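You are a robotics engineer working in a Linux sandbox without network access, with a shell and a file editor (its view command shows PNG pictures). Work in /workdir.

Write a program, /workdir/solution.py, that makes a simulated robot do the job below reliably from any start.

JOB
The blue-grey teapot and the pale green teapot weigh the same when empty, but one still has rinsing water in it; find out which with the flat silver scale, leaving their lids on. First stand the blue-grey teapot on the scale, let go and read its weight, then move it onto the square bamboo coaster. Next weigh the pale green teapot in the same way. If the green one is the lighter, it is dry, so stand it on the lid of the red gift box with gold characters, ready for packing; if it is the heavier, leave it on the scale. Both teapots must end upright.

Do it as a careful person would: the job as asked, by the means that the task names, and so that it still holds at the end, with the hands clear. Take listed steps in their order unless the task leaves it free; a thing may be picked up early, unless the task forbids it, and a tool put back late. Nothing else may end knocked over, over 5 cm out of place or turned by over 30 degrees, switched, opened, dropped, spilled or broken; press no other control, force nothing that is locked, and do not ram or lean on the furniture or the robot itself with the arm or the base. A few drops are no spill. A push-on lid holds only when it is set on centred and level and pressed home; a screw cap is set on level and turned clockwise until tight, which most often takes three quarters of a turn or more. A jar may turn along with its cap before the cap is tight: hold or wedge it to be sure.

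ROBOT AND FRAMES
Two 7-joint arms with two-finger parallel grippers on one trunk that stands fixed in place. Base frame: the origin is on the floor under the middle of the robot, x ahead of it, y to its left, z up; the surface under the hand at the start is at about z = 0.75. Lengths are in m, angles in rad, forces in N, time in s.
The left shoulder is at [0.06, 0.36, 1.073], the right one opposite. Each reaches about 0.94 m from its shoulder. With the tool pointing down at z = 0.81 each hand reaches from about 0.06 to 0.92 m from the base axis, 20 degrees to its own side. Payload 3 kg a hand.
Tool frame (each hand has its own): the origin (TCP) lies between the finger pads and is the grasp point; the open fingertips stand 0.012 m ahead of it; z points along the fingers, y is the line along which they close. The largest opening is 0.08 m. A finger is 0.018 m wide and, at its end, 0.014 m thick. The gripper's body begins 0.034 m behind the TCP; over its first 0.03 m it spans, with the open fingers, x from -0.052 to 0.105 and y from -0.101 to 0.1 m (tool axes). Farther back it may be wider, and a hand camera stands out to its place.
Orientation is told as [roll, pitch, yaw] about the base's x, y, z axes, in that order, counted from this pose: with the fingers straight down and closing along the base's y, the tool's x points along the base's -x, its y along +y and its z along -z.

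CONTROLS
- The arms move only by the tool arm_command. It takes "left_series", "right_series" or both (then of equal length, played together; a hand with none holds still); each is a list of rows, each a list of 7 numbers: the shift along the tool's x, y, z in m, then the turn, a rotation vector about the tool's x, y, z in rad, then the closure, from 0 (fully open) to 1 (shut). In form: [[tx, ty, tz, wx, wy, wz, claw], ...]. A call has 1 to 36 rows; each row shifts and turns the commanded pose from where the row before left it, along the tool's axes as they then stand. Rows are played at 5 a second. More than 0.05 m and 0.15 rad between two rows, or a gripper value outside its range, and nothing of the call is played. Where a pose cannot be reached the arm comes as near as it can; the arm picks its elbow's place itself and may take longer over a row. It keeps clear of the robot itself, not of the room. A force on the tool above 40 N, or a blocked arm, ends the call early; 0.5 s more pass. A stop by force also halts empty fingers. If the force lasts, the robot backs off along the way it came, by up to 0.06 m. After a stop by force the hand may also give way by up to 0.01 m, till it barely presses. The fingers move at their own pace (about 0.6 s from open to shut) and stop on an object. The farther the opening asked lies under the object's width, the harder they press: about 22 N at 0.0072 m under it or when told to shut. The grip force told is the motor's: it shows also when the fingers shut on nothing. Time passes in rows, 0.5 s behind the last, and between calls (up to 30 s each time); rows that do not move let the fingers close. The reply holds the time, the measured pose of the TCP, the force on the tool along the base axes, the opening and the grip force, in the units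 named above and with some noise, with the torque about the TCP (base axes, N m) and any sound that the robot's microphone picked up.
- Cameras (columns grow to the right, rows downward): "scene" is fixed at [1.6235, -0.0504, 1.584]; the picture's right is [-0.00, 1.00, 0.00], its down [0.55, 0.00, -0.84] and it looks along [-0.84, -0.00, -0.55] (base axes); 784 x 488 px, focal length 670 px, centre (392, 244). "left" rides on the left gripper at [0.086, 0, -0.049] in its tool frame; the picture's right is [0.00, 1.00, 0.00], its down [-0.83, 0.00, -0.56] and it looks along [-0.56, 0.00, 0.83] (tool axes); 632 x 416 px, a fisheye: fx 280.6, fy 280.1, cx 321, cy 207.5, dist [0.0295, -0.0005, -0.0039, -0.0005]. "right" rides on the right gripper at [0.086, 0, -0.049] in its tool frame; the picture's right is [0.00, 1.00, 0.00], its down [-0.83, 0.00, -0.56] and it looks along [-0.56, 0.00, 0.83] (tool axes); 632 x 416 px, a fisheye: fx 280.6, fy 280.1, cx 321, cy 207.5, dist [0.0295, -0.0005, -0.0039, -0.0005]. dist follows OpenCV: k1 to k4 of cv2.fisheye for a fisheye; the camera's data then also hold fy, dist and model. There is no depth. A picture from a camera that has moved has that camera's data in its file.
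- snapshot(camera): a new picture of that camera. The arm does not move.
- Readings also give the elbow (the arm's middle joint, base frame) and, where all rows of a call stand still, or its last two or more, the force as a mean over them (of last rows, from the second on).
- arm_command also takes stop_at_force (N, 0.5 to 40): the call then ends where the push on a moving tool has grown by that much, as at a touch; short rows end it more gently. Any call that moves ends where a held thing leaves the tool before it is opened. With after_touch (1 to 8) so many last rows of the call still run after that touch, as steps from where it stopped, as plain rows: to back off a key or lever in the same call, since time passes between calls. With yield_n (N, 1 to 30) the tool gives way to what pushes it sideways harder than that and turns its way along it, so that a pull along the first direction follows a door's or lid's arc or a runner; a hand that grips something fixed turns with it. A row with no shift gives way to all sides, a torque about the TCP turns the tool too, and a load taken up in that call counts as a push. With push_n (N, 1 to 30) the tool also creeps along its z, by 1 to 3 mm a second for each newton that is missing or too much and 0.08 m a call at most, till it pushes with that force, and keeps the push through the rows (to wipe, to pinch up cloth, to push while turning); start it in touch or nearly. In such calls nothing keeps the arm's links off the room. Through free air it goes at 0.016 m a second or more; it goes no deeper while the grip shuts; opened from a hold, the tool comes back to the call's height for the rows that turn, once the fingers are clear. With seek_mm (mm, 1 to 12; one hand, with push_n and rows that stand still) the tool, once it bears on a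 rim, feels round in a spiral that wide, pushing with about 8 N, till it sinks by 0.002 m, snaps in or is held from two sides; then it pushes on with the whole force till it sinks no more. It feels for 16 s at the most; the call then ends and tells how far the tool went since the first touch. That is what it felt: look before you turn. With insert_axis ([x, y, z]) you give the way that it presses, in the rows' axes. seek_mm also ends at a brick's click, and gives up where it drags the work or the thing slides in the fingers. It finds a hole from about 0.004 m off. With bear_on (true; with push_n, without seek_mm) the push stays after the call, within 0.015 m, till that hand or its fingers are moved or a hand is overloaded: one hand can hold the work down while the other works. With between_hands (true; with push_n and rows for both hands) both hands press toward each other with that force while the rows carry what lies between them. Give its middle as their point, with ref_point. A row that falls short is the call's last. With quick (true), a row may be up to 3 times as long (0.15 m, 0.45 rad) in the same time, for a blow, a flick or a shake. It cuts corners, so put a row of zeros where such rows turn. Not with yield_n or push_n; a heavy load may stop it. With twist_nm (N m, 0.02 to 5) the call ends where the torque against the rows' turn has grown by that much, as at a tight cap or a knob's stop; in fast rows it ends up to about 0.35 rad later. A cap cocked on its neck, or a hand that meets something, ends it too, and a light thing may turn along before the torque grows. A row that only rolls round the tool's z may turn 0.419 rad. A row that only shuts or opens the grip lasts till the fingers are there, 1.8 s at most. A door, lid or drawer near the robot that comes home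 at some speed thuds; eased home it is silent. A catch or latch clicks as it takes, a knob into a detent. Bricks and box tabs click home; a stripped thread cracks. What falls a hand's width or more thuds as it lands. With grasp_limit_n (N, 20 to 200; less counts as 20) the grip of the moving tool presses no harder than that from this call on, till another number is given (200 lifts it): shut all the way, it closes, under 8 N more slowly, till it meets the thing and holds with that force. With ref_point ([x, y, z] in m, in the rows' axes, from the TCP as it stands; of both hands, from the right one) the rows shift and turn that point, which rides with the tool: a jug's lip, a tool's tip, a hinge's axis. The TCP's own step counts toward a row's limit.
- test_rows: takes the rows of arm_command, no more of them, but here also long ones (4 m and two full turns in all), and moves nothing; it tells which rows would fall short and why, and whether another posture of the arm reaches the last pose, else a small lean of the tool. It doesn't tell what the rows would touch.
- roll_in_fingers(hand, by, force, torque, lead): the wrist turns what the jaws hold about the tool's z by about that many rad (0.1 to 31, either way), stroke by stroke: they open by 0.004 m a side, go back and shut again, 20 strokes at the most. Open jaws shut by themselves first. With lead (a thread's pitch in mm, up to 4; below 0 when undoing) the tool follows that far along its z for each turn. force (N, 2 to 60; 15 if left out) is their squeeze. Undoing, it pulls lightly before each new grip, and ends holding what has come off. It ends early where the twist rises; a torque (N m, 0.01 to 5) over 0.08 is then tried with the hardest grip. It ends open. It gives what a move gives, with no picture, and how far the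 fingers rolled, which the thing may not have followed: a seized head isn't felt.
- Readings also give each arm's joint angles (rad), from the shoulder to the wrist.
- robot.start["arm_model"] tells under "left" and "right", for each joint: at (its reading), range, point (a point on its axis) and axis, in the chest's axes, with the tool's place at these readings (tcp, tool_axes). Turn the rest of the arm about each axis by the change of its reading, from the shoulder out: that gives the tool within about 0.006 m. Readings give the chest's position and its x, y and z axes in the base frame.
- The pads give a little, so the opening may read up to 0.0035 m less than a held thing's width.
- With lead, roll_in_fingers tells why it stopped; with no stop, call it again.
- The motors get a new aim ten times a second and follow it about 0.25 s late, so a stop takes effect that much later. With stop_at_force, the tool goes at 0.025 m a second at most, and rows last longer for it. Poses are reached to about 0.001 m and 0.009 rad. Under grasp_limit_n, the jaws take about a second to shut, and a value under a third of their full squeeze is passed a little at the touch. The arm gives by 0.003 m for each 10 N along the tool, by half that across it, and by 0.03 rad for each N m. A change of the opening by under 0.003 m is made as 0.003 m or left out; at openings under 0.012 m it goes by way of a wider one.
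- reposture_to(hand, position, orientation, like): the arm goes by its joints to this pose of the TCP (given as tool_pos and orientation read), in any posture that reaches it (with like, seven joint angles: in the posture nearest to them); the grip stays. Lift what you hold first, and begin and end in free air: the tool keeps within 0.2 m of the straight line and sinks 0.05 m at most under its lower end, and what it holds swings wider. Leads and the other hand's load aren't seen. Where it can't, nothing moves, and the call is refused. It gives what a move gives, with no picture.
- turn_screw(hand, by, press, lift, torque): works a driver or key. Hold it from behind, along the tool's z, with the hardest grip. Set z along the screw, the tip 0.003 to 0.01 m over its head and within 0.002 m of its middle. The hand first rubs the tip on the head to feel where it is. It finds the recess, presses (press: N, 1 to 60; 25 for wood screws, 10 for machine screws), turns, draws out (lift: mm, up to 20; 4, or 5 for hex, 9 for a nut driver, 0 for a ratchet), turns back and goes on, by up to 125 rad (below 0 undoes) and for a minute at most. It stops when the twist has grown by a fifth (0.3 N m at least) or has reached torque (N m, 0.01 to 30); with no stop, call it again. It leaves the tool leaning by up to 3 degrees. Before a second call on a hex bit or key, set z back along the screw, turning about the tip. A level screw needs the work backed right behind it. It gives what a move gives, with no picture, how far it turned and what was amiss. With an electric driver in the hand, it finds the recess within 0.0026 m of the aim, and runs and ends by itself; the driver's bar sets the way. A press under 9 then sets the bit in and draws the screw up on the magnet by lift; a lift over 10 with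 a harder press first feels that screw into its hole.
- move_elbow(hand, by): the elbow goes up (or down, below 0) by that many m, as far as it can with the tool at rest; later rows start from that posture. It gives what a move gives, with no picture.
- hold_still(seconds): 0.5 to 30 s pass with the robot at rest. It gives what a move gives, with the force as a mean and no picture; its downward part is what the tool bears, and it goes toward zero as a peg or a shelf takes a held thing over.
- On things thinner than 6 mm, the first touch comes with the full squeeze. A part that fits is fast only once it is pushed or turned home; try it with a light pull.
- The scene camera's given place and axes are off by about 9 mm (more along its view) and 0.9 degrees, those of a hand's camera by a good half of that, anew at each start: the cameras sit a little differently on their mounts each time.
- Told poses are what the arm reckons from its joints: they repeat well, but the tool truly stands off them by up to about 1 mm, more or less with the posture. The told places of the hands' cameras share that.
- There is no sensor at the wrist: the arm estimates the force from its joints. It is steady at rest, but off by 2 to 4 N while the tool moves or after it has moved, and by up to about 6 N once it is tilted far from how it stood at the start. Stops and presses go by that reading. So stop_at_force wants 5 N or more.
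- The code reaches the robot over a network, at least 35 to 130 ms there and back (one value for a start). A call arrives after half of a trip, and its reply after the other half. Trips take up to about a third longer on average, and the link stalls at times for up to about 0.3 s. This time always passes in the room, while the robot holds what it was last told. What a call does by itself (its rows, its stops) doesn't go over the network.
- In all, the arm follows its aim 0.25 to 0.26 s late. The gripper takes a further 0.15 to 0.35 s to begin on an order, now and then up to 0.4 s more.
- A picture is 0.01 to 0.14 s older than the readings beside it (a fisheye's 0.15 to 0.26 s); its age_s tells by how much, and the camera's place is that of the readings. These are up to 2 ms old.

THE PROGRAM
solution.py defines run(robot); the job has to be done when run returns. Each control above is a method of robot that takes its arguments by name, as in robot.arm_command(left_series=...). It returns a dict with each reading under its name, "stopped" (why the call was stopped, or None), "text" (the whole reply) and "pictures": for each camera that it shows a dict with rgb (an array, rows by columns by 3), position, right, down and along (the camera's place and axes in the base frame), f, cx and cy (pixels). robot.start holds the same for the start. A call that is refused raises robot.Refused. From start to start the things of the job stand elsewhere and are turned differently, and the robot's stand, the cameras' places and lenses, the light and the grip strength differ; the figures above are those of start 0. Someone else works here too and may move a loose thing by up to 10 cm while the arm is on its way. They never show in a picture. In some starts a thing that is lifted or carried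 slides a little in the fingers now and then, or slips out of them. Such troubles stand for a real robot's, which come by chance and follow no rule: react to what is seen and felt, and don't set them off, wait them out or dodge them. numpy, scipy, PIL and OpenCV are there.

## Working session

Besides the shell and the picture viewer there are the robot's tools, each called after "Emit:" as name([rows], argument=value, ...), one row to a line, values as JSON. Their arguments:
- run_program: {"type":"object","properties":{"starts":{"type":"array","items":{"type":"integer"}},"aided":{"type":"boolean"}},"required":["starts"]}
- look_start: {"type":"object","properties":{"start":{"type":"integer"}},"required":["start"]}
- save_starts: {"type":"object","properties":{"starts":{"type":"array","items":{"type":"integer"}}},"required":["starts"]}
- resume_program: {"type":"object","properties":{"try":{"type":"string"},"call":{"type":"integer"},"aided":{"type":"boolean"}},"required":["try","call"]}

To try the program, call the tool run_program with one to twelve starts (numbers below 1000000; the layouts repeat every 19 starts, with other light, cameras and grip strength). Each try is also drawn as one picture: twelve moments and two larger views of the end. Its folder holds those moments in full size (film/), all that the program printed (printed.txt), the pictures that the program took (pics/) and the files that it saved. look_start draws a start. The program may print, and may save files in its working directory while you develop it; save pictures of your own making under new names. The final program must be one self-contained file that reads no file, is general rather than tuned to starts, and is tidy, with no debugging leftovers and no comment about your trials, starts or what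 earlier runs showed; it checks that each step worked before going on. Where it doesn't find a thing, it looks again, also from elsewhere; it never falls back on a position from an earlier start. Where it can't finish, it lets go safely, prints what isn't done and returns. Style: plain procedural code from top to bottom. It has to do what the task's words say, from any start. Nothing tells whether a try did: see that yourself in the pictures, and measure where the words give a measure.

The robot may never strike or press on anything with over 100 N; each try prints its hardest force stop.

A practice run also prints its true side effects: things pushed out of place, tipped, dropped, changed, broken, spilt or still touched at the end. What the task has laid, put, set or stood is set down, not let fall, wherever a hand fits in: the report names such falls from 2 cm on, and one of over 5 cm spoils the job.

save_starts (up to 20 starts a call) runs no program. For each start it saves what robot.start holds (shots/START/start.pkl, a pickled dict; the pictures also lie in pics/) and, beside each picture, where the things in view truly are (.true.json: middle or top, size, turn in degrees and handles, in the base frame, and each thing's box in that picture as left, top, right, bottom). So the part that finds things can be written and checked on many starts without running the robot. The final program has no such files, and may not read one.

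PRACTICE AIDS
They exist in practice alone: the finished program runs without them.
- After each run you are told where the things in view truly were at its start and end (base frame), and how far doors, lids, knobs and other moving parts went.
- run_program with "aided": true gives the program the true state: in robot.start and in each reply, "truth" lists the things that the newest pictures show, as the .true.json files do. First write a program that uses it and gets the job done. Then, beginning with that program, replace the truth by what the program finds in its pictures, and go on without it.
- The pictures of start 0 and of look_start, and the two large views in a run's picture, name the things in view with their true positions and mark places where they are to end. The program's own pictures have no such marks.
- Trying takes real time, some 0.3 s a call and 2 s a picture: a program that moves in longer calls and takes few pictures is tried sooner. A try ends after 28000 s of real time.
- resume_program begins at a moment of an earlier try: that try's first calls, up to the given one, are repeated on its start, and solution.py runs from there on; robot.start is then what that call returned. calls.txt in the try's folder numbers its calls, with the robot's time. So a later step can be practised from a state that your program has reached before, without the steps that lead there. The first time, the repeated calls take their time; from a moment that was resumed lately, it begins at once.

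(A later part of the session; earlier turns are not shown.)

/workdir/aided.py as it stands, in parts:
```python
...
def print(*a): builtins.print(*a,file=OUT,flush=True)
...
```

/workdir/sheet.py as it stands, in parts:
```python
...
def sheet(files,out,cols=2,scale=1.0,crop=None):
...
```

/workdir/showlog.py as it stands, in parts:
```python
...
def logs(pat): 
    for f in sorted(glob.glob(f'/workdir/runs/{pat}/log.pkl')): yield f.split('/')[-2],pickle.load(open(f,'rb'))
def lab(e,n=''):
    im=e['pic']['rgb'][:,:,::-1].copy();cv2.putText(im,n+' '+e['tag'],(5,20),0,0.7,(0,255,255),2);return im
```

View /workdir/v/a.png

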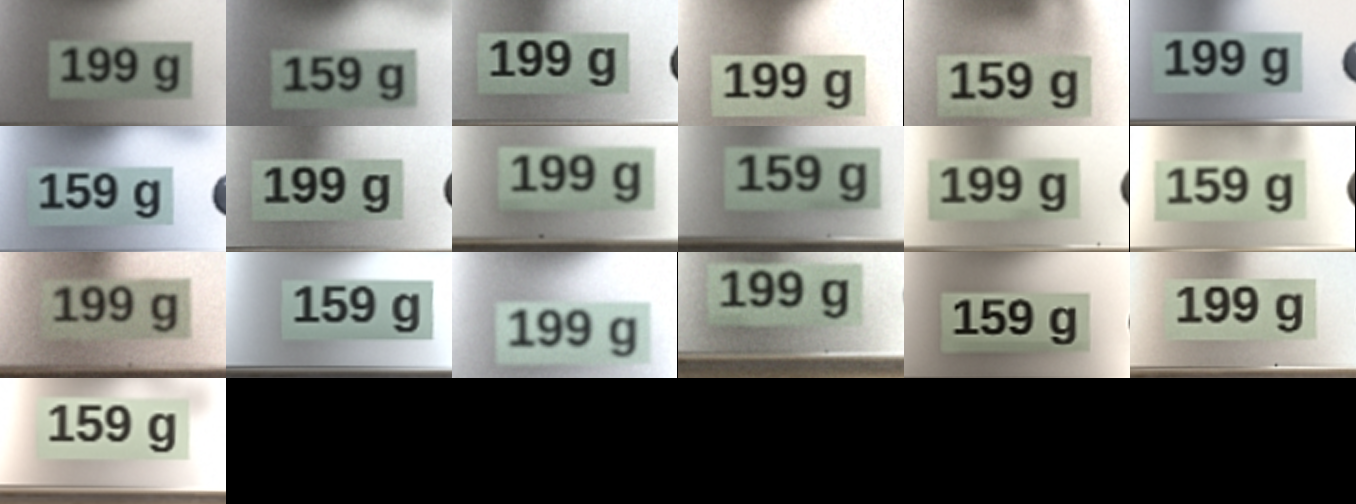

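```bash
cd /workdir && ls -la && cat cam.py && cat aided.py
```

```text
total 18648
drwxr-xr-x  7 agent agent     4096 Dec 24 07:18 .
drwxr-xr-x 22 root  root      4096 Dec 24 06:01 ..
-rw-r--r--  1 agent agent     8264 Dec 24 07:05 aided.py
-rw-r--r--  1 agent agent     1711 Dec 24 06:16 cam.py
-rw-r--r--  1 agent agent     2000 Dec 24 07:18 colstat.py
-rw-r--r--  1 agent agent      357 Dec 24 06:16 fix2.pkl
-rw-r--r--  1 agent agent     1494 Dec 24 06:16 he.py
-rw-r--r--  1 agent agent     2476 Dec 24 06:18 lib0.py
-rw-r--r--  1 agent agent      433 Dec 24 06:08 mont.py
drwxr-xr-x  2 agent agent     4096 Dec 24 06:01 pics
-rw-r--r--  1 agent agent     2673 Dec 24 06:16 ring.py
drwxr-xr-x 21 agent agent     4096 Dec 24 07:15 runs
-rw-r--r--  1 agent agent      693 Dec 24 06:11 sheet.py
drwxr-xr-x 21 agent agent     4096 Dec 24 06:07 shots
-rw-r--r--  1 agent agent      315 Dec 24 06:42 showlog.py
-rw-r--r--  1 agent agent     7956 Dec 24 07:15 solution.py
drwxr-xr-x  3 agent agent     4096 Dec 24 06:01 start0
drwxr-xr-x  2 agent agent     4096 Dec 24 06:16 v
-rw-r--r--  1 agent agent 12668723 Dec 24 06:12 views2.pkl
-rw-r--r--  1 agent agent  6333623 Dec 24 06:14 views3.pkl
import numpy as np, cv2
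from scipy.spatial.transform import Rotation as Rot
from scipy.optimize import least_squares
def frame(pic,fix=None):
    R=np.array([pic['right'],pic['down'],pic['along']],float).T
    u,_,vt=np.linalg.svd(R);R=u@vt
    c=np.array(pic['position'],float)
    if fix is not None:
        c=c+R@fix[:3];R=R@Rot.from_rotvec(fix[3:6]).as_matrix()
    return c,R
def project(pic,P,fix=None):
    c,R=frame(pic,fix);q=(np.asarray(P,float)-c)@R
    if 'dist' not in pic:
        return np.stack([pic['f']*q[...,0]/q[...,2]+pic['cx'],pic['f']*q[...,1]/q[...,2]+pic['cy']],-1)
    r=np.hypot(q[...,0],q[...,1])+1e-12;t=np.arctan2(r,q[...,2]);k=pic['dist'];t2=t*t
    s=t*(1+t2*(k[0]+t2*(k[1]+t2*(k[2]+t2*k[3]))))/r
    return np.stack([pic['f']*s*q[...,0]+pic['cx'],pic['fy']*s*q[...,1]+pic['cy']],-1)
def rays_cam(pic,uv):
    uv=np.asarray(uv,float)
    x=(uv[...,0]-pic['cx'])/pic['f'];y=(uv[...,1]-pic['cy'])/pic.get('fy',pic['f'])
    if 'dist' not in pic:
        d=np.stack([x,y,np.ones_like(x)],-1);return d/np.linalg.norm(d,axis=-1,keepdims=True)
    td=np.hypot(x,y)+1e-12;t=td.copy();k=pic['dist']
    for _ in range(8):
        t2=t*t;t=td/(1+t2*(k[0]+t2*(k[1]+t2*(k[2]+t2*k[3]))))
    return np.stack([np.sin(t)*x/td,np.sin(t)*y/td,np.cos(t)],-1)
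def on_plane(pic,uv,z,fix=None):
    c,R=frame(pic,fix);d=rays_cam(pic,uv)@R.T
    return c+d*((z-c[2])/d[...,2])[...,None]
def warp(pic,P,fix=None):
    uv=project(pic,P,fix).astype(np.float32)
    return cv2.remap(pic['rgb'],uv[...,0],uv[...,1],cv2.INTER_CUBIC)
def topview(pic,z,x0,x1,y0,y1,res,fix=None):
    X,Y=np.meshgrid(np.arange(x0,x1,res),np.arange(y0,y1,res),indexing='ij')
    return warp(pic,np.stack([X,Y,X*0+z],-1),fix)
import numpy as np, cv2, pickle
from scipy.spatial.transform import Rotation as Rot
TABLE=0.75
SH={'left':np.array([0.06,0.36,1.073]),'right':np.array([0.06,-0.36,1.073])}
SIDE={'left':1,'right':-1}
st={};LOG=[];CMD={}
import builtins
OUT=open('out.txt','w')
def print(*a): builtins.print(*a,file=OUT,flush=True)
def unit(a): return np.array([np.cos(a),np.sin(a),0.])
def wrap(a): return (a+np.pi)%(2*np.pi)-np.pi
def axes(a,t): return Rot.from_euler('ZY',[a,-t]).as_matrix()@np.diag([1.,-1,-1])
def pose(h):
    r=st['r'];return np.array(r[h+'_tool_pos']),Rot.from_euler('xyz',r[h+'_orientation']).as_matrix()@np.diag([-1.,1,-1])
def mid(h,p):
    d=p-SH[h];return np.arctan2(d[1],d[0])+np.pi-SIDE[h]*np.pi/4
def unwrap(h,p,a): return mid(h,p)+wrap(a-mid(h,p))
def spare(h,p,a,t):
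    z=axes(a,t)[:,2];d=p-0.207*z-SH[h];par=d@z;perp=np.sqrt(d@d-par**2)
    if np.hypot(*(p-SH[h])[:2])<0.3 or abs(wrap(a-mid(h,p)))>2.75: return -1
    return 0.7194-np.hypot(par,perp-0.088)
def rows(h,p1,a1,t1,step,turn):
    p,R=CMD.get(h) or pose(h);a=unwrap(h,p,np.arctan2(R[1,0],R[0,0]));t=np.arcsin(R[2,0]);a1=unwrap(h,p1,a1)
    n=int(np.ceil(max(1,np.linalg.norm(p1-p)/step,np.hypot(a1-a,t1-t)/turn)))
    w=np.ones(n) if n<3 else np.r_[0.3,0.7,np.ones(n-1),0.7,0.3]
    out=[];q=p
    for s in np.cumsum(w)/w.sum():
        q1=p+s*(p1-p);R1=axes(a+s*(a1-a),t+s*(t1-t))
        out.append([*map(float,R.T@(q1-q)),*map(float,Rot.from_matrix(R.T@R1).as_rotvec()),st[h]]);q,R=q1,R1
    return out
def go(h,p,a,t,step=0.04,turn=0.13,**kw):
    p=np.array(p,float);rr=rows(h,p,a,t,step,turn)
    for i in range(0,len(rr),36):
        st['r']=r=st['robot'].arm_command(**{h+'_series':rr[i:i+36]},**kw)
        if r['stopped']: break
    e=pose(h)[0]-p;CMD[h]=None if r['stopped'] else (p,axes(a,t))
    if np.linalg.norm(e)>0.01 and not r['stopped']: print(r['text'][:300],[k for k in r])
    extra=[k for k in r if 'sound' in k or 'heard' in k]
    if r['stopped'] or np.linalg.norm(e)>0.003 or extra: print('  go',h,np.round(p,3),'err',np.round(e,4),r[h+'_force'],r[h+'_gripper_width'],str(r['stopped'])[:110],[(k,r[k]) for k in extra])
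    return r
def grip(h,w,n=3):
    st[h]=1-w/0.08;st['r']=r=st['robot'].arm_command(**{h+'_series':[[0,0,0,0,0,0,st[h]]]*n});return r[h+'_gripper_width'],r[h+'_grasp_force']
def snap(cam,tag,settle=True):
    if settle and cam!='scene': st['r']=st['robot'].hold_still(seconds=0.5)
    r=st['robot'].snapshot(camera=cam);T=st['T']
    for t in r['truth']:
        n=t['name']
        if n=='teapot': n='blue' if t['size'][0]<0.124 else 'green'
        if n in T and 'centre' in t and n not in('teapot lid','pressed tea button','tea cup',st.get('held')) and np.linalg.norm(np.subtract(t['centre'],T[n]['centre']))>0.006: print('  !!MOVED',n,T[n]['centre'],T[n].get('yaw'),'->',t['centre'],t.get('yaw'),'at',tag,st['r']['clock'])
        T[n]=t
    LOG.append(dict(cam=cam,tag=tag,pic=r['pictures'][cam],truth=r['truth'],T=dict(T),r={k:v for k,v in st['r'].items() if k not in('pictures','truth','text')}))
def potpose(n):
    t=st['T'][n];a=np.radians(t['yaw']+180);c=np.array(t['centre'])-unit(a)*(0.009 if n=='blue' else 0.010);c[2]=t['foot_top_z'][0];return c,a
def goal(n):
    T=st['T']
    if n=='scale': return np.array(T['tea scale pan']['top'])
    if n=='relay': return st['relay']
    t=T['bamboo coaster' if n=='coaster' else 'small gift box lid'];return np.r_[t['centre'][:2],t['foot_top_z'][1]]
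def look(target,a,t,d):
    R=axes(a,t);return target-R@(np.array([-0.5625,0,0.8268])*d+[0.086,0,-0.049])
def view(h,c,a,t):
    for du,tt in((0.02,0.3),(0.03,0.15),(0.04,0),(0.05,-0.15),(0.06,-0.3)):
        p=c+unit(a)*du+[0,0,0.16]
        if spare(h,p,a,tt)>0.01: break
    else: p,tt=c+unit(a)*0.055+[0,0,0.14],t
    go(h,p,a,tt)
def park(h):
    p,R=pose(h)
    if np.linalg.norm(p-[0.38,0.48*SIDE[h],1.05])>0.02:
        go(h,[p[0]-0.02,p[1],max(p[2],0.97)],np.arctan2(R[1,0],R[0,0]),np.arcsin(R[2,0]));go(h,[0.38,0.48*SIDE[h],1.05],np.pi,0)
def hand_pts(p,a):
    u=unit(a);v=unit(a+np.pi/2)
    return np.array([p+u*x+v*y for x,y in[(0,-.1),(0,.1),(0,.05),(0,-.05),(.09,0),(0,0)]])
def clear(p,a,gn):
    P=hand_pts(p,a)[:,:2];T=st['T'];d=[0.05]
    if gn!='box':
        b=np.array(T['small gift box lid']['centre'][:2]);d.append(np.linalg.norm(np.maximum(abs(P-b)-[0.075,0.1],0),axis=1).min())
    if 'tea tin' in T: d.append(np.linalg.norm(P-T['tea tin']['centre'][:2],axis=1).min()-0.05)
    return min(d)
def plan(n,gn,hands=('left','right')):
    c,a=potpose(n);g=goal(gn);best=None
    for h in hands:
        p=c+unit(a)*0.055+[0,0,0.05]
        ts=[t for t in np.arange(0,0.6,0.025) if spare(h,p,a,t)>0.008]
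        if not ts: continue
        for b in np.arange(0,2*np.pi,np.pi/12):
            q=g+unit(b)*0.055+[0,0,0.05]
            if min(spare(h,q,b,ts[0]),spare(h,q+[0,0,0.08],b,ts[0]))<0.008: continue
            s=clear(q,b,gn)*30-abs(unwrap(h,q,b)-unwrap(h,p,a))*0.05-ts[0]+min(spare(h,q,b,ts[0]),0.06)*5
            if best is None or s>best[0]: best=(s,h,ts[0],b)
    return best
def carry(n,gn):
    _,h,t,b=plan(n,gn);park('left' if h=='right' else 'right')
    c,a=potpose(n);print('CARRY',n,gn,h,'tilt',round(t,3),'b',round(np.degrees(b)),c)
    p,R=pose(h)
    if p[2]<0.92: go(h,[p[0],p[1],0.93],np.arctan2(R[1,0],R[0,0]),np.arcsin(R[2,0]))
    for k in range(4):
        c,a=potpose(n)
        _,h2,t,b=plan(n,gn,(h,))
        view(h,c,a,t);snap(h,'look '+n)
        c,a=potpose(n);_,h2,t,b=plan(n,gn,(h,))
        grip(h,0.028)
        tight=n=='green' and gn!='box' and not st.get('relayed')
        hh=0.044 if not tight else 0.051+0.026*t
        u=0.055 if not tight else 0.052
        p=c+unit(a)*u+[0,0,hh]
        go(h,p+[0,0,0.06],a,t);snap(h,'pre '+n)
        if np.linalg.norm(potpose(n)[0]-c)>0.004: continue
        go(h,p+[0,0,0.03],a,t)
        r=go(h,p,a,t,step=0.004,stop_at_force=7);snap(h,'down '+n)
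        if np.linalg.norm(potpose(n)[0]-c)>0.004: go(h,p+[0,0,0.08],a,t);continue
        p=pose(h)[0];hh=p[2]-c[2]
        w=grip(h,0,5);st['held']=n;print('  grip',w,'h',round(hh,4))
        def rel(tag):
            snap(h,tag+' '+n);cc,aa=potpose(n);q,R=pose(h)
            print('  ',tag,'handle in tool',np.round(R.T@(st['T'][n]['handles'][0]-q)*1000),'tilt',st['T'][n]['tilt'],'foot',cc[2],'w',st['r'][h+'_gripper_width'],'F',st['r'][h+'_force'][2])
            return st['r'][h+'_gripper_width']>0.004
        rel('shut')
        go(h,p+[0,0,0.025],a,t,step=0.006)
        if rel('lift'):
            z=0.88+hh
            go(h,[p[0],p[1],z],a,t,step=0.015)
            if rel('high'):
                g=goal(gn);q=g+unit(b)*u+[0,0,hh]
                go(h,[q[0],q[1],z],b,t,step=0.025,turn=0.1)
                if rel('over'): break
        print('  !!LOST',st['T'][n]);st['held']=None;grip(h,0.08);go(h,pose(h)[0]+[0,0,0.1],a,t);snap('scene','lost')
    g=goal(gn);q=g+unit(b)*u+[0,0,hh]
    go(h,q+[0,0,0.025],b,t,step=0.015);rel('low')
    g=goal(gn);q=g+unit(b)*u+[0,0,hh]
    go(h,q+[0,0,0.012],b,t,step=0.015)
    r=st['r']=go(h,q-[0,0,0.008],b,t,step=0.002,stop_at_force=5)
    grip(h,0.028);rel('open');st['held']=None
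    go(h,pose(h)[0]+[0,0,0.06],b,t,step=0.015);snap(h,'up '+n)
    grip(h,0.08,1)
    view(h,g,b,t);snap(h,'after '+n)
    print('  placed',np.round(potpose(n)[0]-g,3),st['T'][n]['tilt'])
    return h
def read(h):
    g=goal('scale')
    go(h,look(g+[-0.104,0,0],np.pi,0.2,0.2)+[0,0,0.01],np.pi,0.2);snap(h,'display');snap('scene','display')
def run(robot):
    st.update(robot=robot,r=robot.start,left=0,right=0,T={})
    try:
        snap('scene','start');snap('left','start',False);snap('right','start',False)
        for x in(0.42,0.70):
            for h in SH: go(h,[x,0.2*SIDE[h]-0.03,1.1],np.pi,0.3)
            for h in SH: snap(h,'survey',h=='left')
        st['relay']=potpose('blue')[0]-[0.02,0,0]
        read(carry('blue','scale'))
        carry('blue','coaster')
        if plan('green','scale') is None:
            if plan('green','relay') is None: st['relay']=st['relay']+[-0.1,-0.09,0]
            carry('green','relay');st['relayed']=True
        read(carry('green','scale'))
        carry('green','box')
        park('left');park('right');snap('scene','end')
    finally:
        pickle.dump(LOG,open('log.pkl','wb'))
```

```bash
cd /workdir && cat showlog.py ring.py sheet.py mont.py colstat.py; ls runs runs/007*| head -80
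```

```text
import pickle,sys,glob
from sheet import *
from cam import *
def logs(pat): 
    for f in sorted(glob.glob(f'/workdir/runs/{pat}/log.pkl')): yield f.split('/')[-2],pickle.load(open(f,'rb'))
def lab(e,n=''):
    im=e['pic']['rgb'][:,:,::-1].copy();cv2.putText(im,n+' '+e['tag'],(5,20),0,0.7,(0,255,255),2);return im
import pickle
from cam import *
from scipy.ndimage import map_coordinates
from sheet import sheet
V=pickle.load(open('views2.pkl','rb'))
def ringpts(pic,c,r,z,fix):
    res=0.0004;W=0.04
    im=topview(pic,z,c[0]-W,c[0]+W,c[1]-W,c[1]+W,res,fix)
    g=np.log(cv2.cvtColor(im,cv2.COLOR_RGB2GRAY).astype(np.float32)+10)
    d=cv2.morphologyEx(cv2.GaussianBlur(g,(0,0),1),cv2.MORPH_BLACKHAT,cv2.getStructuringElement(cv2.MORPH_ELLIPSE,(9,9)))
    d=np.minimum(d,0.25)
    best=None
    for rr in np.arange(0.021,0.026,0.0004):
        k=np.zeros((141,141),np.float32);cv2.circle(k,(70*16,70*16),int(rr/res*16),1,2,cv2.LINE_8,4);k/=k.sum()
        s=cv2.filter2D(d,-1,k,borderType=cv2.BORDER_CONSTANT);i=np.unravel_index(s.argmax(),s.shape)
        if best is None or s[i]>best[0]: best=(s[i],i,rr)
    _,i,rr=best
    a=np.linspace(0,2*np.pi,72,endpoint=False);t=np.arange(-4,4.01,0.25)
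    R=rr/res+t[None]
    prof=map_coordinates(cv2.GaussianBlur(g,(0,0),0.8),[i[0]+R*np.cos(a)[:,None],i[1]+R*np.sin(a)[:,None]],order=3)
    j=prof.argmin(1);ok=(j>2)&(j<len(t)-3)
    rad=(rr/res+t[j])*res
    P=np.stack([c[0]-W+i[0]*res+rad*np.cos(a),c[1]-W+i[1]*res+rad*np.sin(a),a*0+z],-1)[ok]
    return project(pic,P,fix),im
out={}
for h,c in(('left',(0.68,0.01)),('right',(0.748,-0.34))):
    pics=[p for cc,p,_ in V if cc==h][:8]
    x=np.r_[np.zeros(6),c,0.805,0.0235]
    for it in range(2):
        obs=[ringpts(p,x[6:8],x[9],x[8],x[:6]) for p in pics]
        def res(x):
            return np.concatenate([(np.linalg.norm(on_plane(p,o[0],x[8],x[:6])[:,:2]-x[6:8],axis=1)-x[9])*1000 for p,o in zip(pics,obs)]+[x[:3]/0.004*0.3,x[3:6]/0.007*0.3])
        r=least_squares(res,x,loss='soft_l1',f_scale=0.2,x_scale=0.005);x=r.x
        print(h,np.round(x*1000,2),np.median(abs(r.fun)),np.round(np.sqrt(np.diag(np.linalg.inv(r.jac.T@r.jac)))*300,2))
    out[h]=x
    sheet([o[1][:,:,::-1].copy() for o in obs],f'v/{h}.png',4,1.5)
pickle.dump(out,open('fix2.pkl','wb'))
ims=[]
for h,idx,yaw in(('left',[1,2,3,6],np.pi/2),('right',[3,5,6,2],np.radians(2))):
    pics=[p for cc,p,_ in V if cc==h];x=out[h]
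    for i in idx:
        Z,U=np.meshgrid(np.arange(0.83,0.745,-0.0002),np.arange(-0.07,0.085,0.0002),indexing='ij')
        im=warp(pics[i],np.stack([x[6]+U*np.cos(yaw),x[7]+U*np.sin(yaw),Z],-1),x[:6])[:,:,::-1].copy()
        for u in range(-70,85,10): cv2.line(im,((u+70)*5,0),((u+70)*5,425),(0,255,255),1);cv2.putText(im,str(u),((u+70)*5+2,12),0,0.4,(0,0,255))
        for z in range(750,830,10): cv2.line(im,(0,(830-z)*5),(775,(830-z)*5),(0,255,255),1);cv2.putText(im,str(z),(2,(830-z)*5-2),0,0.4,(0,0,255))
        ims.append(im)
sheet([ims[i] for i in(0,1,4,5)],'v/a.png',2)
import cv2,sys,numpy as np,glob
def sheet(files,out,cols=2,scale=1.0,crop=None):
    ims=[]
    for f in files:
        im=cv2.imread(f) if isinstance(f,str) else f
        if crop: im=im[crop[1]:crop[3],crop[0]:crop[2]]
        im=cv2.resize(im,None,fx=scale,fy=scale,interpolation=cv2.INTER_CUBIC)
        if isinstance(f,str): cv2.putText(im,f.split('/')[-1],(5,20),0,0.6,(0,255,255),2)
        ims.append(im)
    H=max(i.shape[0] for i in ims);W=max(i.shape[1] for i in ims)
    ims=[cv2.copyMakeBorder(i,0,H-i.shape[0],0,W-i.shape[1],0) for i in ims]
    while len(ims)%cols: ims.append(ims[0]*0)
    cv2.imwrite(out,np.vstack([np.hstack(ims[i:i+cols]) for i in range(0,len(ims),cols)]))
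import pickle,cv2,numpy as np,sys
def load(s): return pickle.load(open(f'/workdir/shots/{s}/start.pkl','rb'))
if __name__=='__main__':
  for g in range(0,19,4):
    ims=[]
    for s in range(g,g+4):
        im=load(min(s,18))['pictures']['scene']['rgb'][:,:,::-1].copy()
        cv2.putText(im,str(s),(10,30),0,1,(0,255,255),2)
        ims.append(im)
    cv2.imwrite(f'v/m{g}.png',np.vstack([np.hstack(ims[:2]),np.hstack(ims[2:])]))
from showlog import *
def chroma(rgb):
    l=np.log(rgb.astype(np.float32)+8);return np.stack([l[...,0]-l[...,2],l[...,1]-(l[...,0]+l[...,2])/2,l.mean(-1)],-1)
import collections
R=collections.defaultdict(list);ims=[]
for n,L in logs('00[67]*'):
    for e in L:
        p=e['pic'];T=e['T']
        if e['tag']=='survey':
            im=topview(p,0.75,0.25,0.95,-0.45,0.42,0.004);ok=im.max(-1)>0
            c=chroma(im)[ok];ref=np.median(c,0)
            for _ in range(3): ref=np.median(c[(abs(c[:,0]-ref[0])<0.25)&(c[:,2]>ref[2]-0.3)],0)
            R['ref'].append(ref[None])
            t=c[(abs(c[:,0]-ref[0])<0.3)&(c[:,2]>ref[2]-0.3)]-ref;R['table'].append(t[::20])
            def add(k,ctr,z,r):
                uv=project(p,np.r_[ctr[:2],z])
                if 60<uv[0]<570 and 20<uv[1]<270: R[k].append(chroma(topview(p,z,ctr[0]-r,ctr[0]+r,ctr[1]-r,ctr[1]+r,r/6)).reshape(-1,3)-ref)
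            add('blue',np.array(T['blue']['centre'])-[0,.009,0],0.785,0.024);add('green',np.array(T['green']['centre'])-[.01,0,0],0.785,0.024)
            add('scale',T['tea scale pan']['top'],0.768,0.06);add('disp',np.array(T['tea scale pan']['top'])-[.104,0,0],0.768,0.008)
            add('coaster',T['bamboo coaster']['centre'],0.757,0.02);add('box',T['small gift box lid']['centre'],0.85,0.06)
            for k,z,r in(('worn gift box lid',.832,.06),('dial',.807,.015),('tea cup',.77,.015),('tea jar',.8,.02),('clay teapot',.785,.02)):
                if k in T: add(k,T[k]['centre'],z,r)
        if e['tag']=='display' and e['cam']!='scene':
            c=np.array(T['tea scale pan']['top'])-[.104,0,0]
            ims.append(topview(p,0.768,c[0]-.025,c[0]+.025,c[1]-.045,c[1]+.045,0.0004)[::-1,::-1,::-1].copy())
np.set_printoptions(precision=2,suppress=True,linewidth=200)
for k,v in R.items():
    m=np.array([np.median(x,0) for x in v]);a=np.concatenate(v)
    print(f'{k:18s}',len(v),'px',*[np.percentile(a[:,i],[5,50,95]) for i in range(3)],'med range',m.min(0),m.max(0))
sheet(ims,'v/a.png',6)
runs:
002_start2
003_start2
004_start2
004_start3
005_start2
006_start0
006_start13
006_start5
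007_start1
007_start13
007_start15
007_start17
007_start23
007_start29
007_start3
007_start8
008_start29
009_start29
010_start29

runs/007_start1:
calls.txt
film
film.png
log.pkl
out.txt
pics
printed.txt
solution.py

runs/007_start13:
calls.txt
film
film.png
log.pkl
out.txt
pics
printed.txt
solution.py

runs/007_start15:
calls.txt
film
film.png
log.pkl
out.txt
pics
printed.txt
solution.py

runs/007_start17:
calls.txt
film
film.png
log.pkl
out.txt
pics
printed.txt
solution.py

runs/007_start23:
calls.txt
film
film.png
log.pkl
out.txt
pics
printed.txt
solution.py

runs/007_start29:
calls.txt
film
film.png
log.pkl
out.txt
pics
printed.txt
solution.py
```

```bash
cd /workdir && cat > t.py <<'E'
from showlog import *
ims=[]
for n,L in logs('007_start1'):
    print([ (e['cam'],e['tag']) for e in L])
    ims=[lab(e) for e in L if e['tag'] in('start','survey') and e['cam']!='scene']
    sheet(ims,'v/a.png',2)
    print(L[3]['truth'][:40])
E
python t.py
```

```text
[('scene', 'start'), ('left', 'start'), ('right', 'start'), ('left', 'survey'), ('right', 'survey'), ('left', 'survey'), ('right', 'survey'), ('left', 'look blue'), ('left', 'pre blue'), ('left', 'down blue'), ('left', 'shut blue'), ('left', 'lift blue'), ('left', 'high blue'), ('left', 'over blue'), ('left', 'low blue'), ('left', 'open blue'), ('left', 'up blue'), ('left', 'after blue'), ('left', 'display'), ('scene', 'display'), ('left', 'look blue'), ('left', 'pre blue'), ('left', 'down blue'), ('left', 'shut blue'), ('left', 'lift blue'), ('left', 'high blue'), ('left', 'over blue'), ('left', 'low blue'), ('left', 'open blue'), ('left', 'up blue'), ('left', 'after blue'), ('right', 'look green'), ('right', 'pre green'), ('right', 'down green'), ('right', 'shut green'), ('right', 'lift green'), ('right', 'high green'),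 ('right', 'over green'), ('right', 'low green'), ('right', 'open green'), ('right', 'up green'), ('right', 'after green'), ('right', 'display'), ('scene', 'display'), ('right', 'look green'), ('right', 'pre green'), ('right', 'down green'), ('right', 'shut green'), ('right', 'lift green'), ('right', 'high green'), ('right', 'over green'), ('right', 'low green'), ('right', 'open green'), ('right', 'up green'), ('right', 'after green'), ('scene', 'end')]
[{'name': 'teapot', 'centre': [0.73, 0.069, 0.778], 'size': [0.121, 0.085, 0.056], 'yaw': -90.0, 'tilt': 0, 'foot_top_z': [0.75, 0.806], 'handles': [[0.73, 0.124, 0.784]]}, {'name': 'tea scale pan', 'top': [0.668, 0.22, 0.768], 'size': [0.146, 0.14], 'yaw': -90.0}, {'name': 'bamboo coaster', 'centre': [0.442, 0.205, 0.753], 'size': [0.075, 0.075, 0.007], 'yaw': 1.0, 'tilt': 0, 'foot_top_z': [0.75, 0.757]}, {'name': 'teapot', 'centre': [0.808, -0.29, 0.779], 'size': [0.127, 0.085, 0.058], 'yaw': -178.0, 'tilt': 0, 'foot_top_z': [0.75, 0.808], 'handles': [[0.866, -0.288, 0.785]]}, {'name': 'small gift box lid', 'centre': [0.52, -0.17, 0.837], 'size': [0.2, 0.15, 0.026], 'yaw': -90.0, 'tilt': 0, 'foot_top_z': [0.824, 0.85]}, {'name': 'small gift box', 'centre': [0.52, -0.17, 0.798], 'size': [0.192, 0.142, 0.096], 'yaw': -90.0, 'tilt': 0, 'foot_top_z': [0.75, 0.846]}, {'name': 'tea scale tare button', 'centre': [0.564, 0.165, 0.769], 'handles': [[0.564, 0.165, 0.771]], 'moves': 'slides', 'axis': [0.0, 0.0, -1.0], 'now': -0.0, 'shut_open': [0.0, 0.002]}, {'name': 'dial', 'centre': [0.58, 0.05, 0.798], 'moves': 'turns', 'axis': [0.0, 0.0, -1.0], 'pivot': [0.58, 0.05, 0.789], 'now': 0.0, 'shut_open': [0.0, 355.0]}, {'name': 'tea timer', 'centre': [0.58, 0.05, 0.767], 'size': [0.062, 0.062, 0.034], 'yaw': -90.0, 'tilt': 0, 'foot_top_z':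 [0.75, 0.784]}, {'name': 'tea scale', 'centre': [0.65, 0.22, 0.759], 'size': [0.17, 0.22, 0.018], 'yaw': -90.0, 'tilt': 0, 'foot_top_z': [0.75, 0.768]}, {'name': 'pressed tea button', 'centre': [0.58, -0.425, 0.761], 'size': [0.025, 0.025, 0.014], 'yaw': -90.0, 'tilt': 0, 'foot_top_z': [0.754, 0.768]}, {'name': 'teaspoon', 'centre': [0.595, 0.34, 0.757], 'size': [0.14, 0.029, 0.014], 'yaw': 0.0, 'tilt': 0, 'foot_top_z': [0.75, 0.764], 'handles': [[0.576, 0.34, 0.757]]}, {'name': 'tea dish', 'centre': [0.58, -0.44, 0.759], 'size': [0.104, 0.104, 0.018], 'yaw': -90.0, 'tilt': 0, 'foot_top_z': [0.75, 0.768]}, {'name': 'pressed tea button', 'centre': [0.58, -0.455, 0.761], 'size': [0.025, 0.025, 0.014], 'yaw': -90.0, 'tilt': 0, 'foot_top_z': [0.754, 0.768]}, {'name': 'clay teapot lid', 'centre': [0.731, -0.138, 0.807], 'size': [0.042, 0.042, 0.027], 'yaw': -90.0, 'tilt': 0, 'foot_top_z': [0.794, 0.821]}, {'name': 'teapot lid', 'centre': [0.73, 0.06, 0.81], 'size': [0.047, 0.047, 0.027], 'yaw': -20.0, 'tilt': 0, 'foot_top_z': [0.796, 0.823]}]
```

View /workdir/v/a.png

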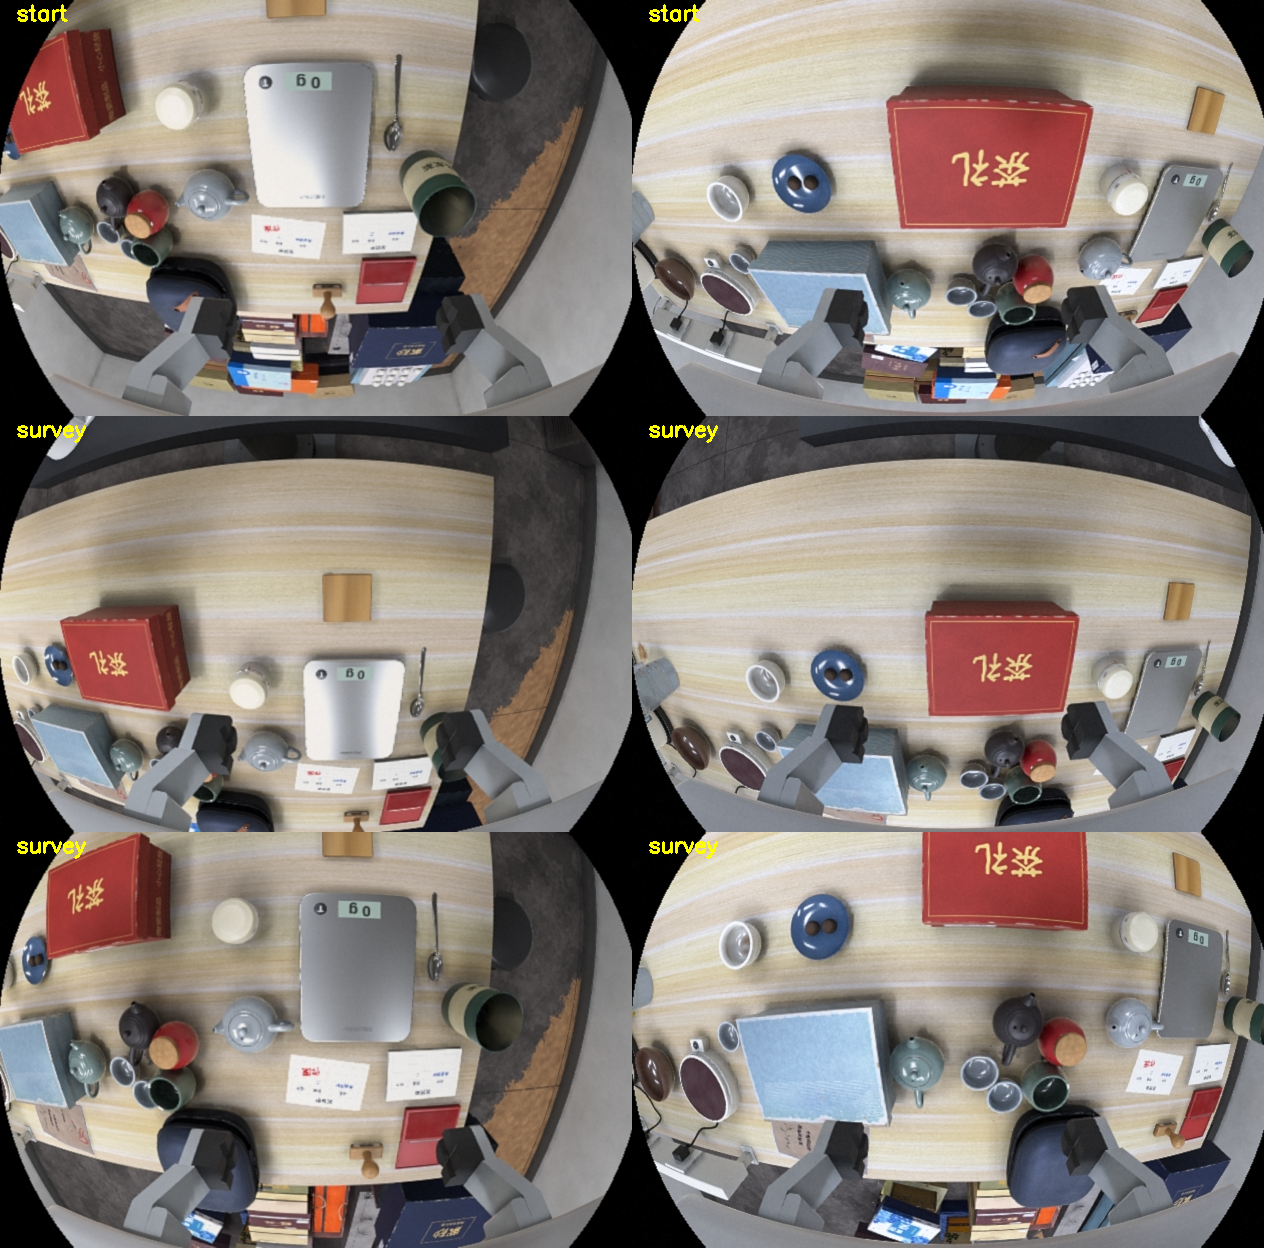

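View /workdir/start0/pics/000_scene.png

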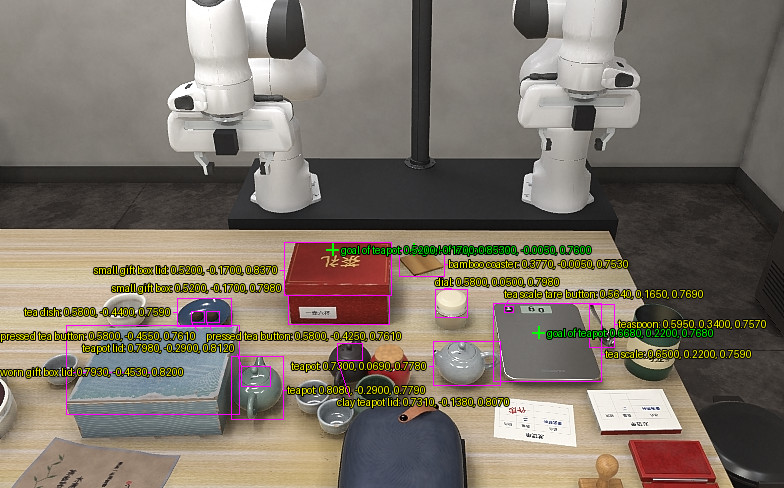

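```bash
cd /workdir && cat > t.py <<'E'
from showlog import *
ims=[]
for n,L in list(logs('00[67]*'))[:4]:
    for h in('left','right'):
        S=np.array([e['pic']['rgb'] for e in L if e['cam']==h and e['tag'] in('start','survey')])
        m=S.max(0)[:,:,::-1]
        ims.append(np.hstack([m[260:400,130:250],m[260:400,390:510]]))
        p=[e['pic'] for e in L if e['cam']==h][0];print({k:v for k,v in p.items() if k in('f','fy','cx','cy','dist')})
sheet(ims,'v/a.png',2,3)
E
python t.py
```

```text
{'f': 280.6, 'cx': 321.0, 'cy': 207.5, 'fy': 280.1, 'dist': array([ 0.0295, -0.0005, -0.0039, -0.0005])}
{'f': 280.6, 'cx': 321.0, 'cy': 207.5, 'fy': 280.1, 'dist': array([ 0.0295, -0.0005, -0.0039, -0.0005])}
{'f': 280.6, 'cx': 321.0, 'cy': 207.5, 'fy': 280.1, 'dist': array([ 0.0295, -0.0005, -0.0039, -0.0005])}
{'f': 280.6, 'cx': 321.0, 'cy': 207.5, 'fy': 280.1, 'dist': array([ 0.0295, -0.0005, -0.0039, -0.0005])}
{'f': 280.6, 'cx': 321.0, 'cy': 207.5, 'fy': 280.1, 'dist': array([ 0.0295, -0.0005, -0.0039, -0.0005])}
{'f': 280.6, 'cx': 321.0, 'cy': 207.5, 'fy': 280.1, 'dist': array([ 0.0295, -0.0005, -0.0039, -0.0005])}
{'f': 280.6, 'cx': 321.0, 'cy': 207.5, 'fy': 280.1, 'dist': array([ 0.0295, -0.0005, -0.0039, -0.0005])}
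{'f': 280.6, 'cx': 321.0, 'cy': 207.5, 'fy': 280.1, 'dist': array([ 0.0295, -0.0005, -0.0039, -0.0005])}
```

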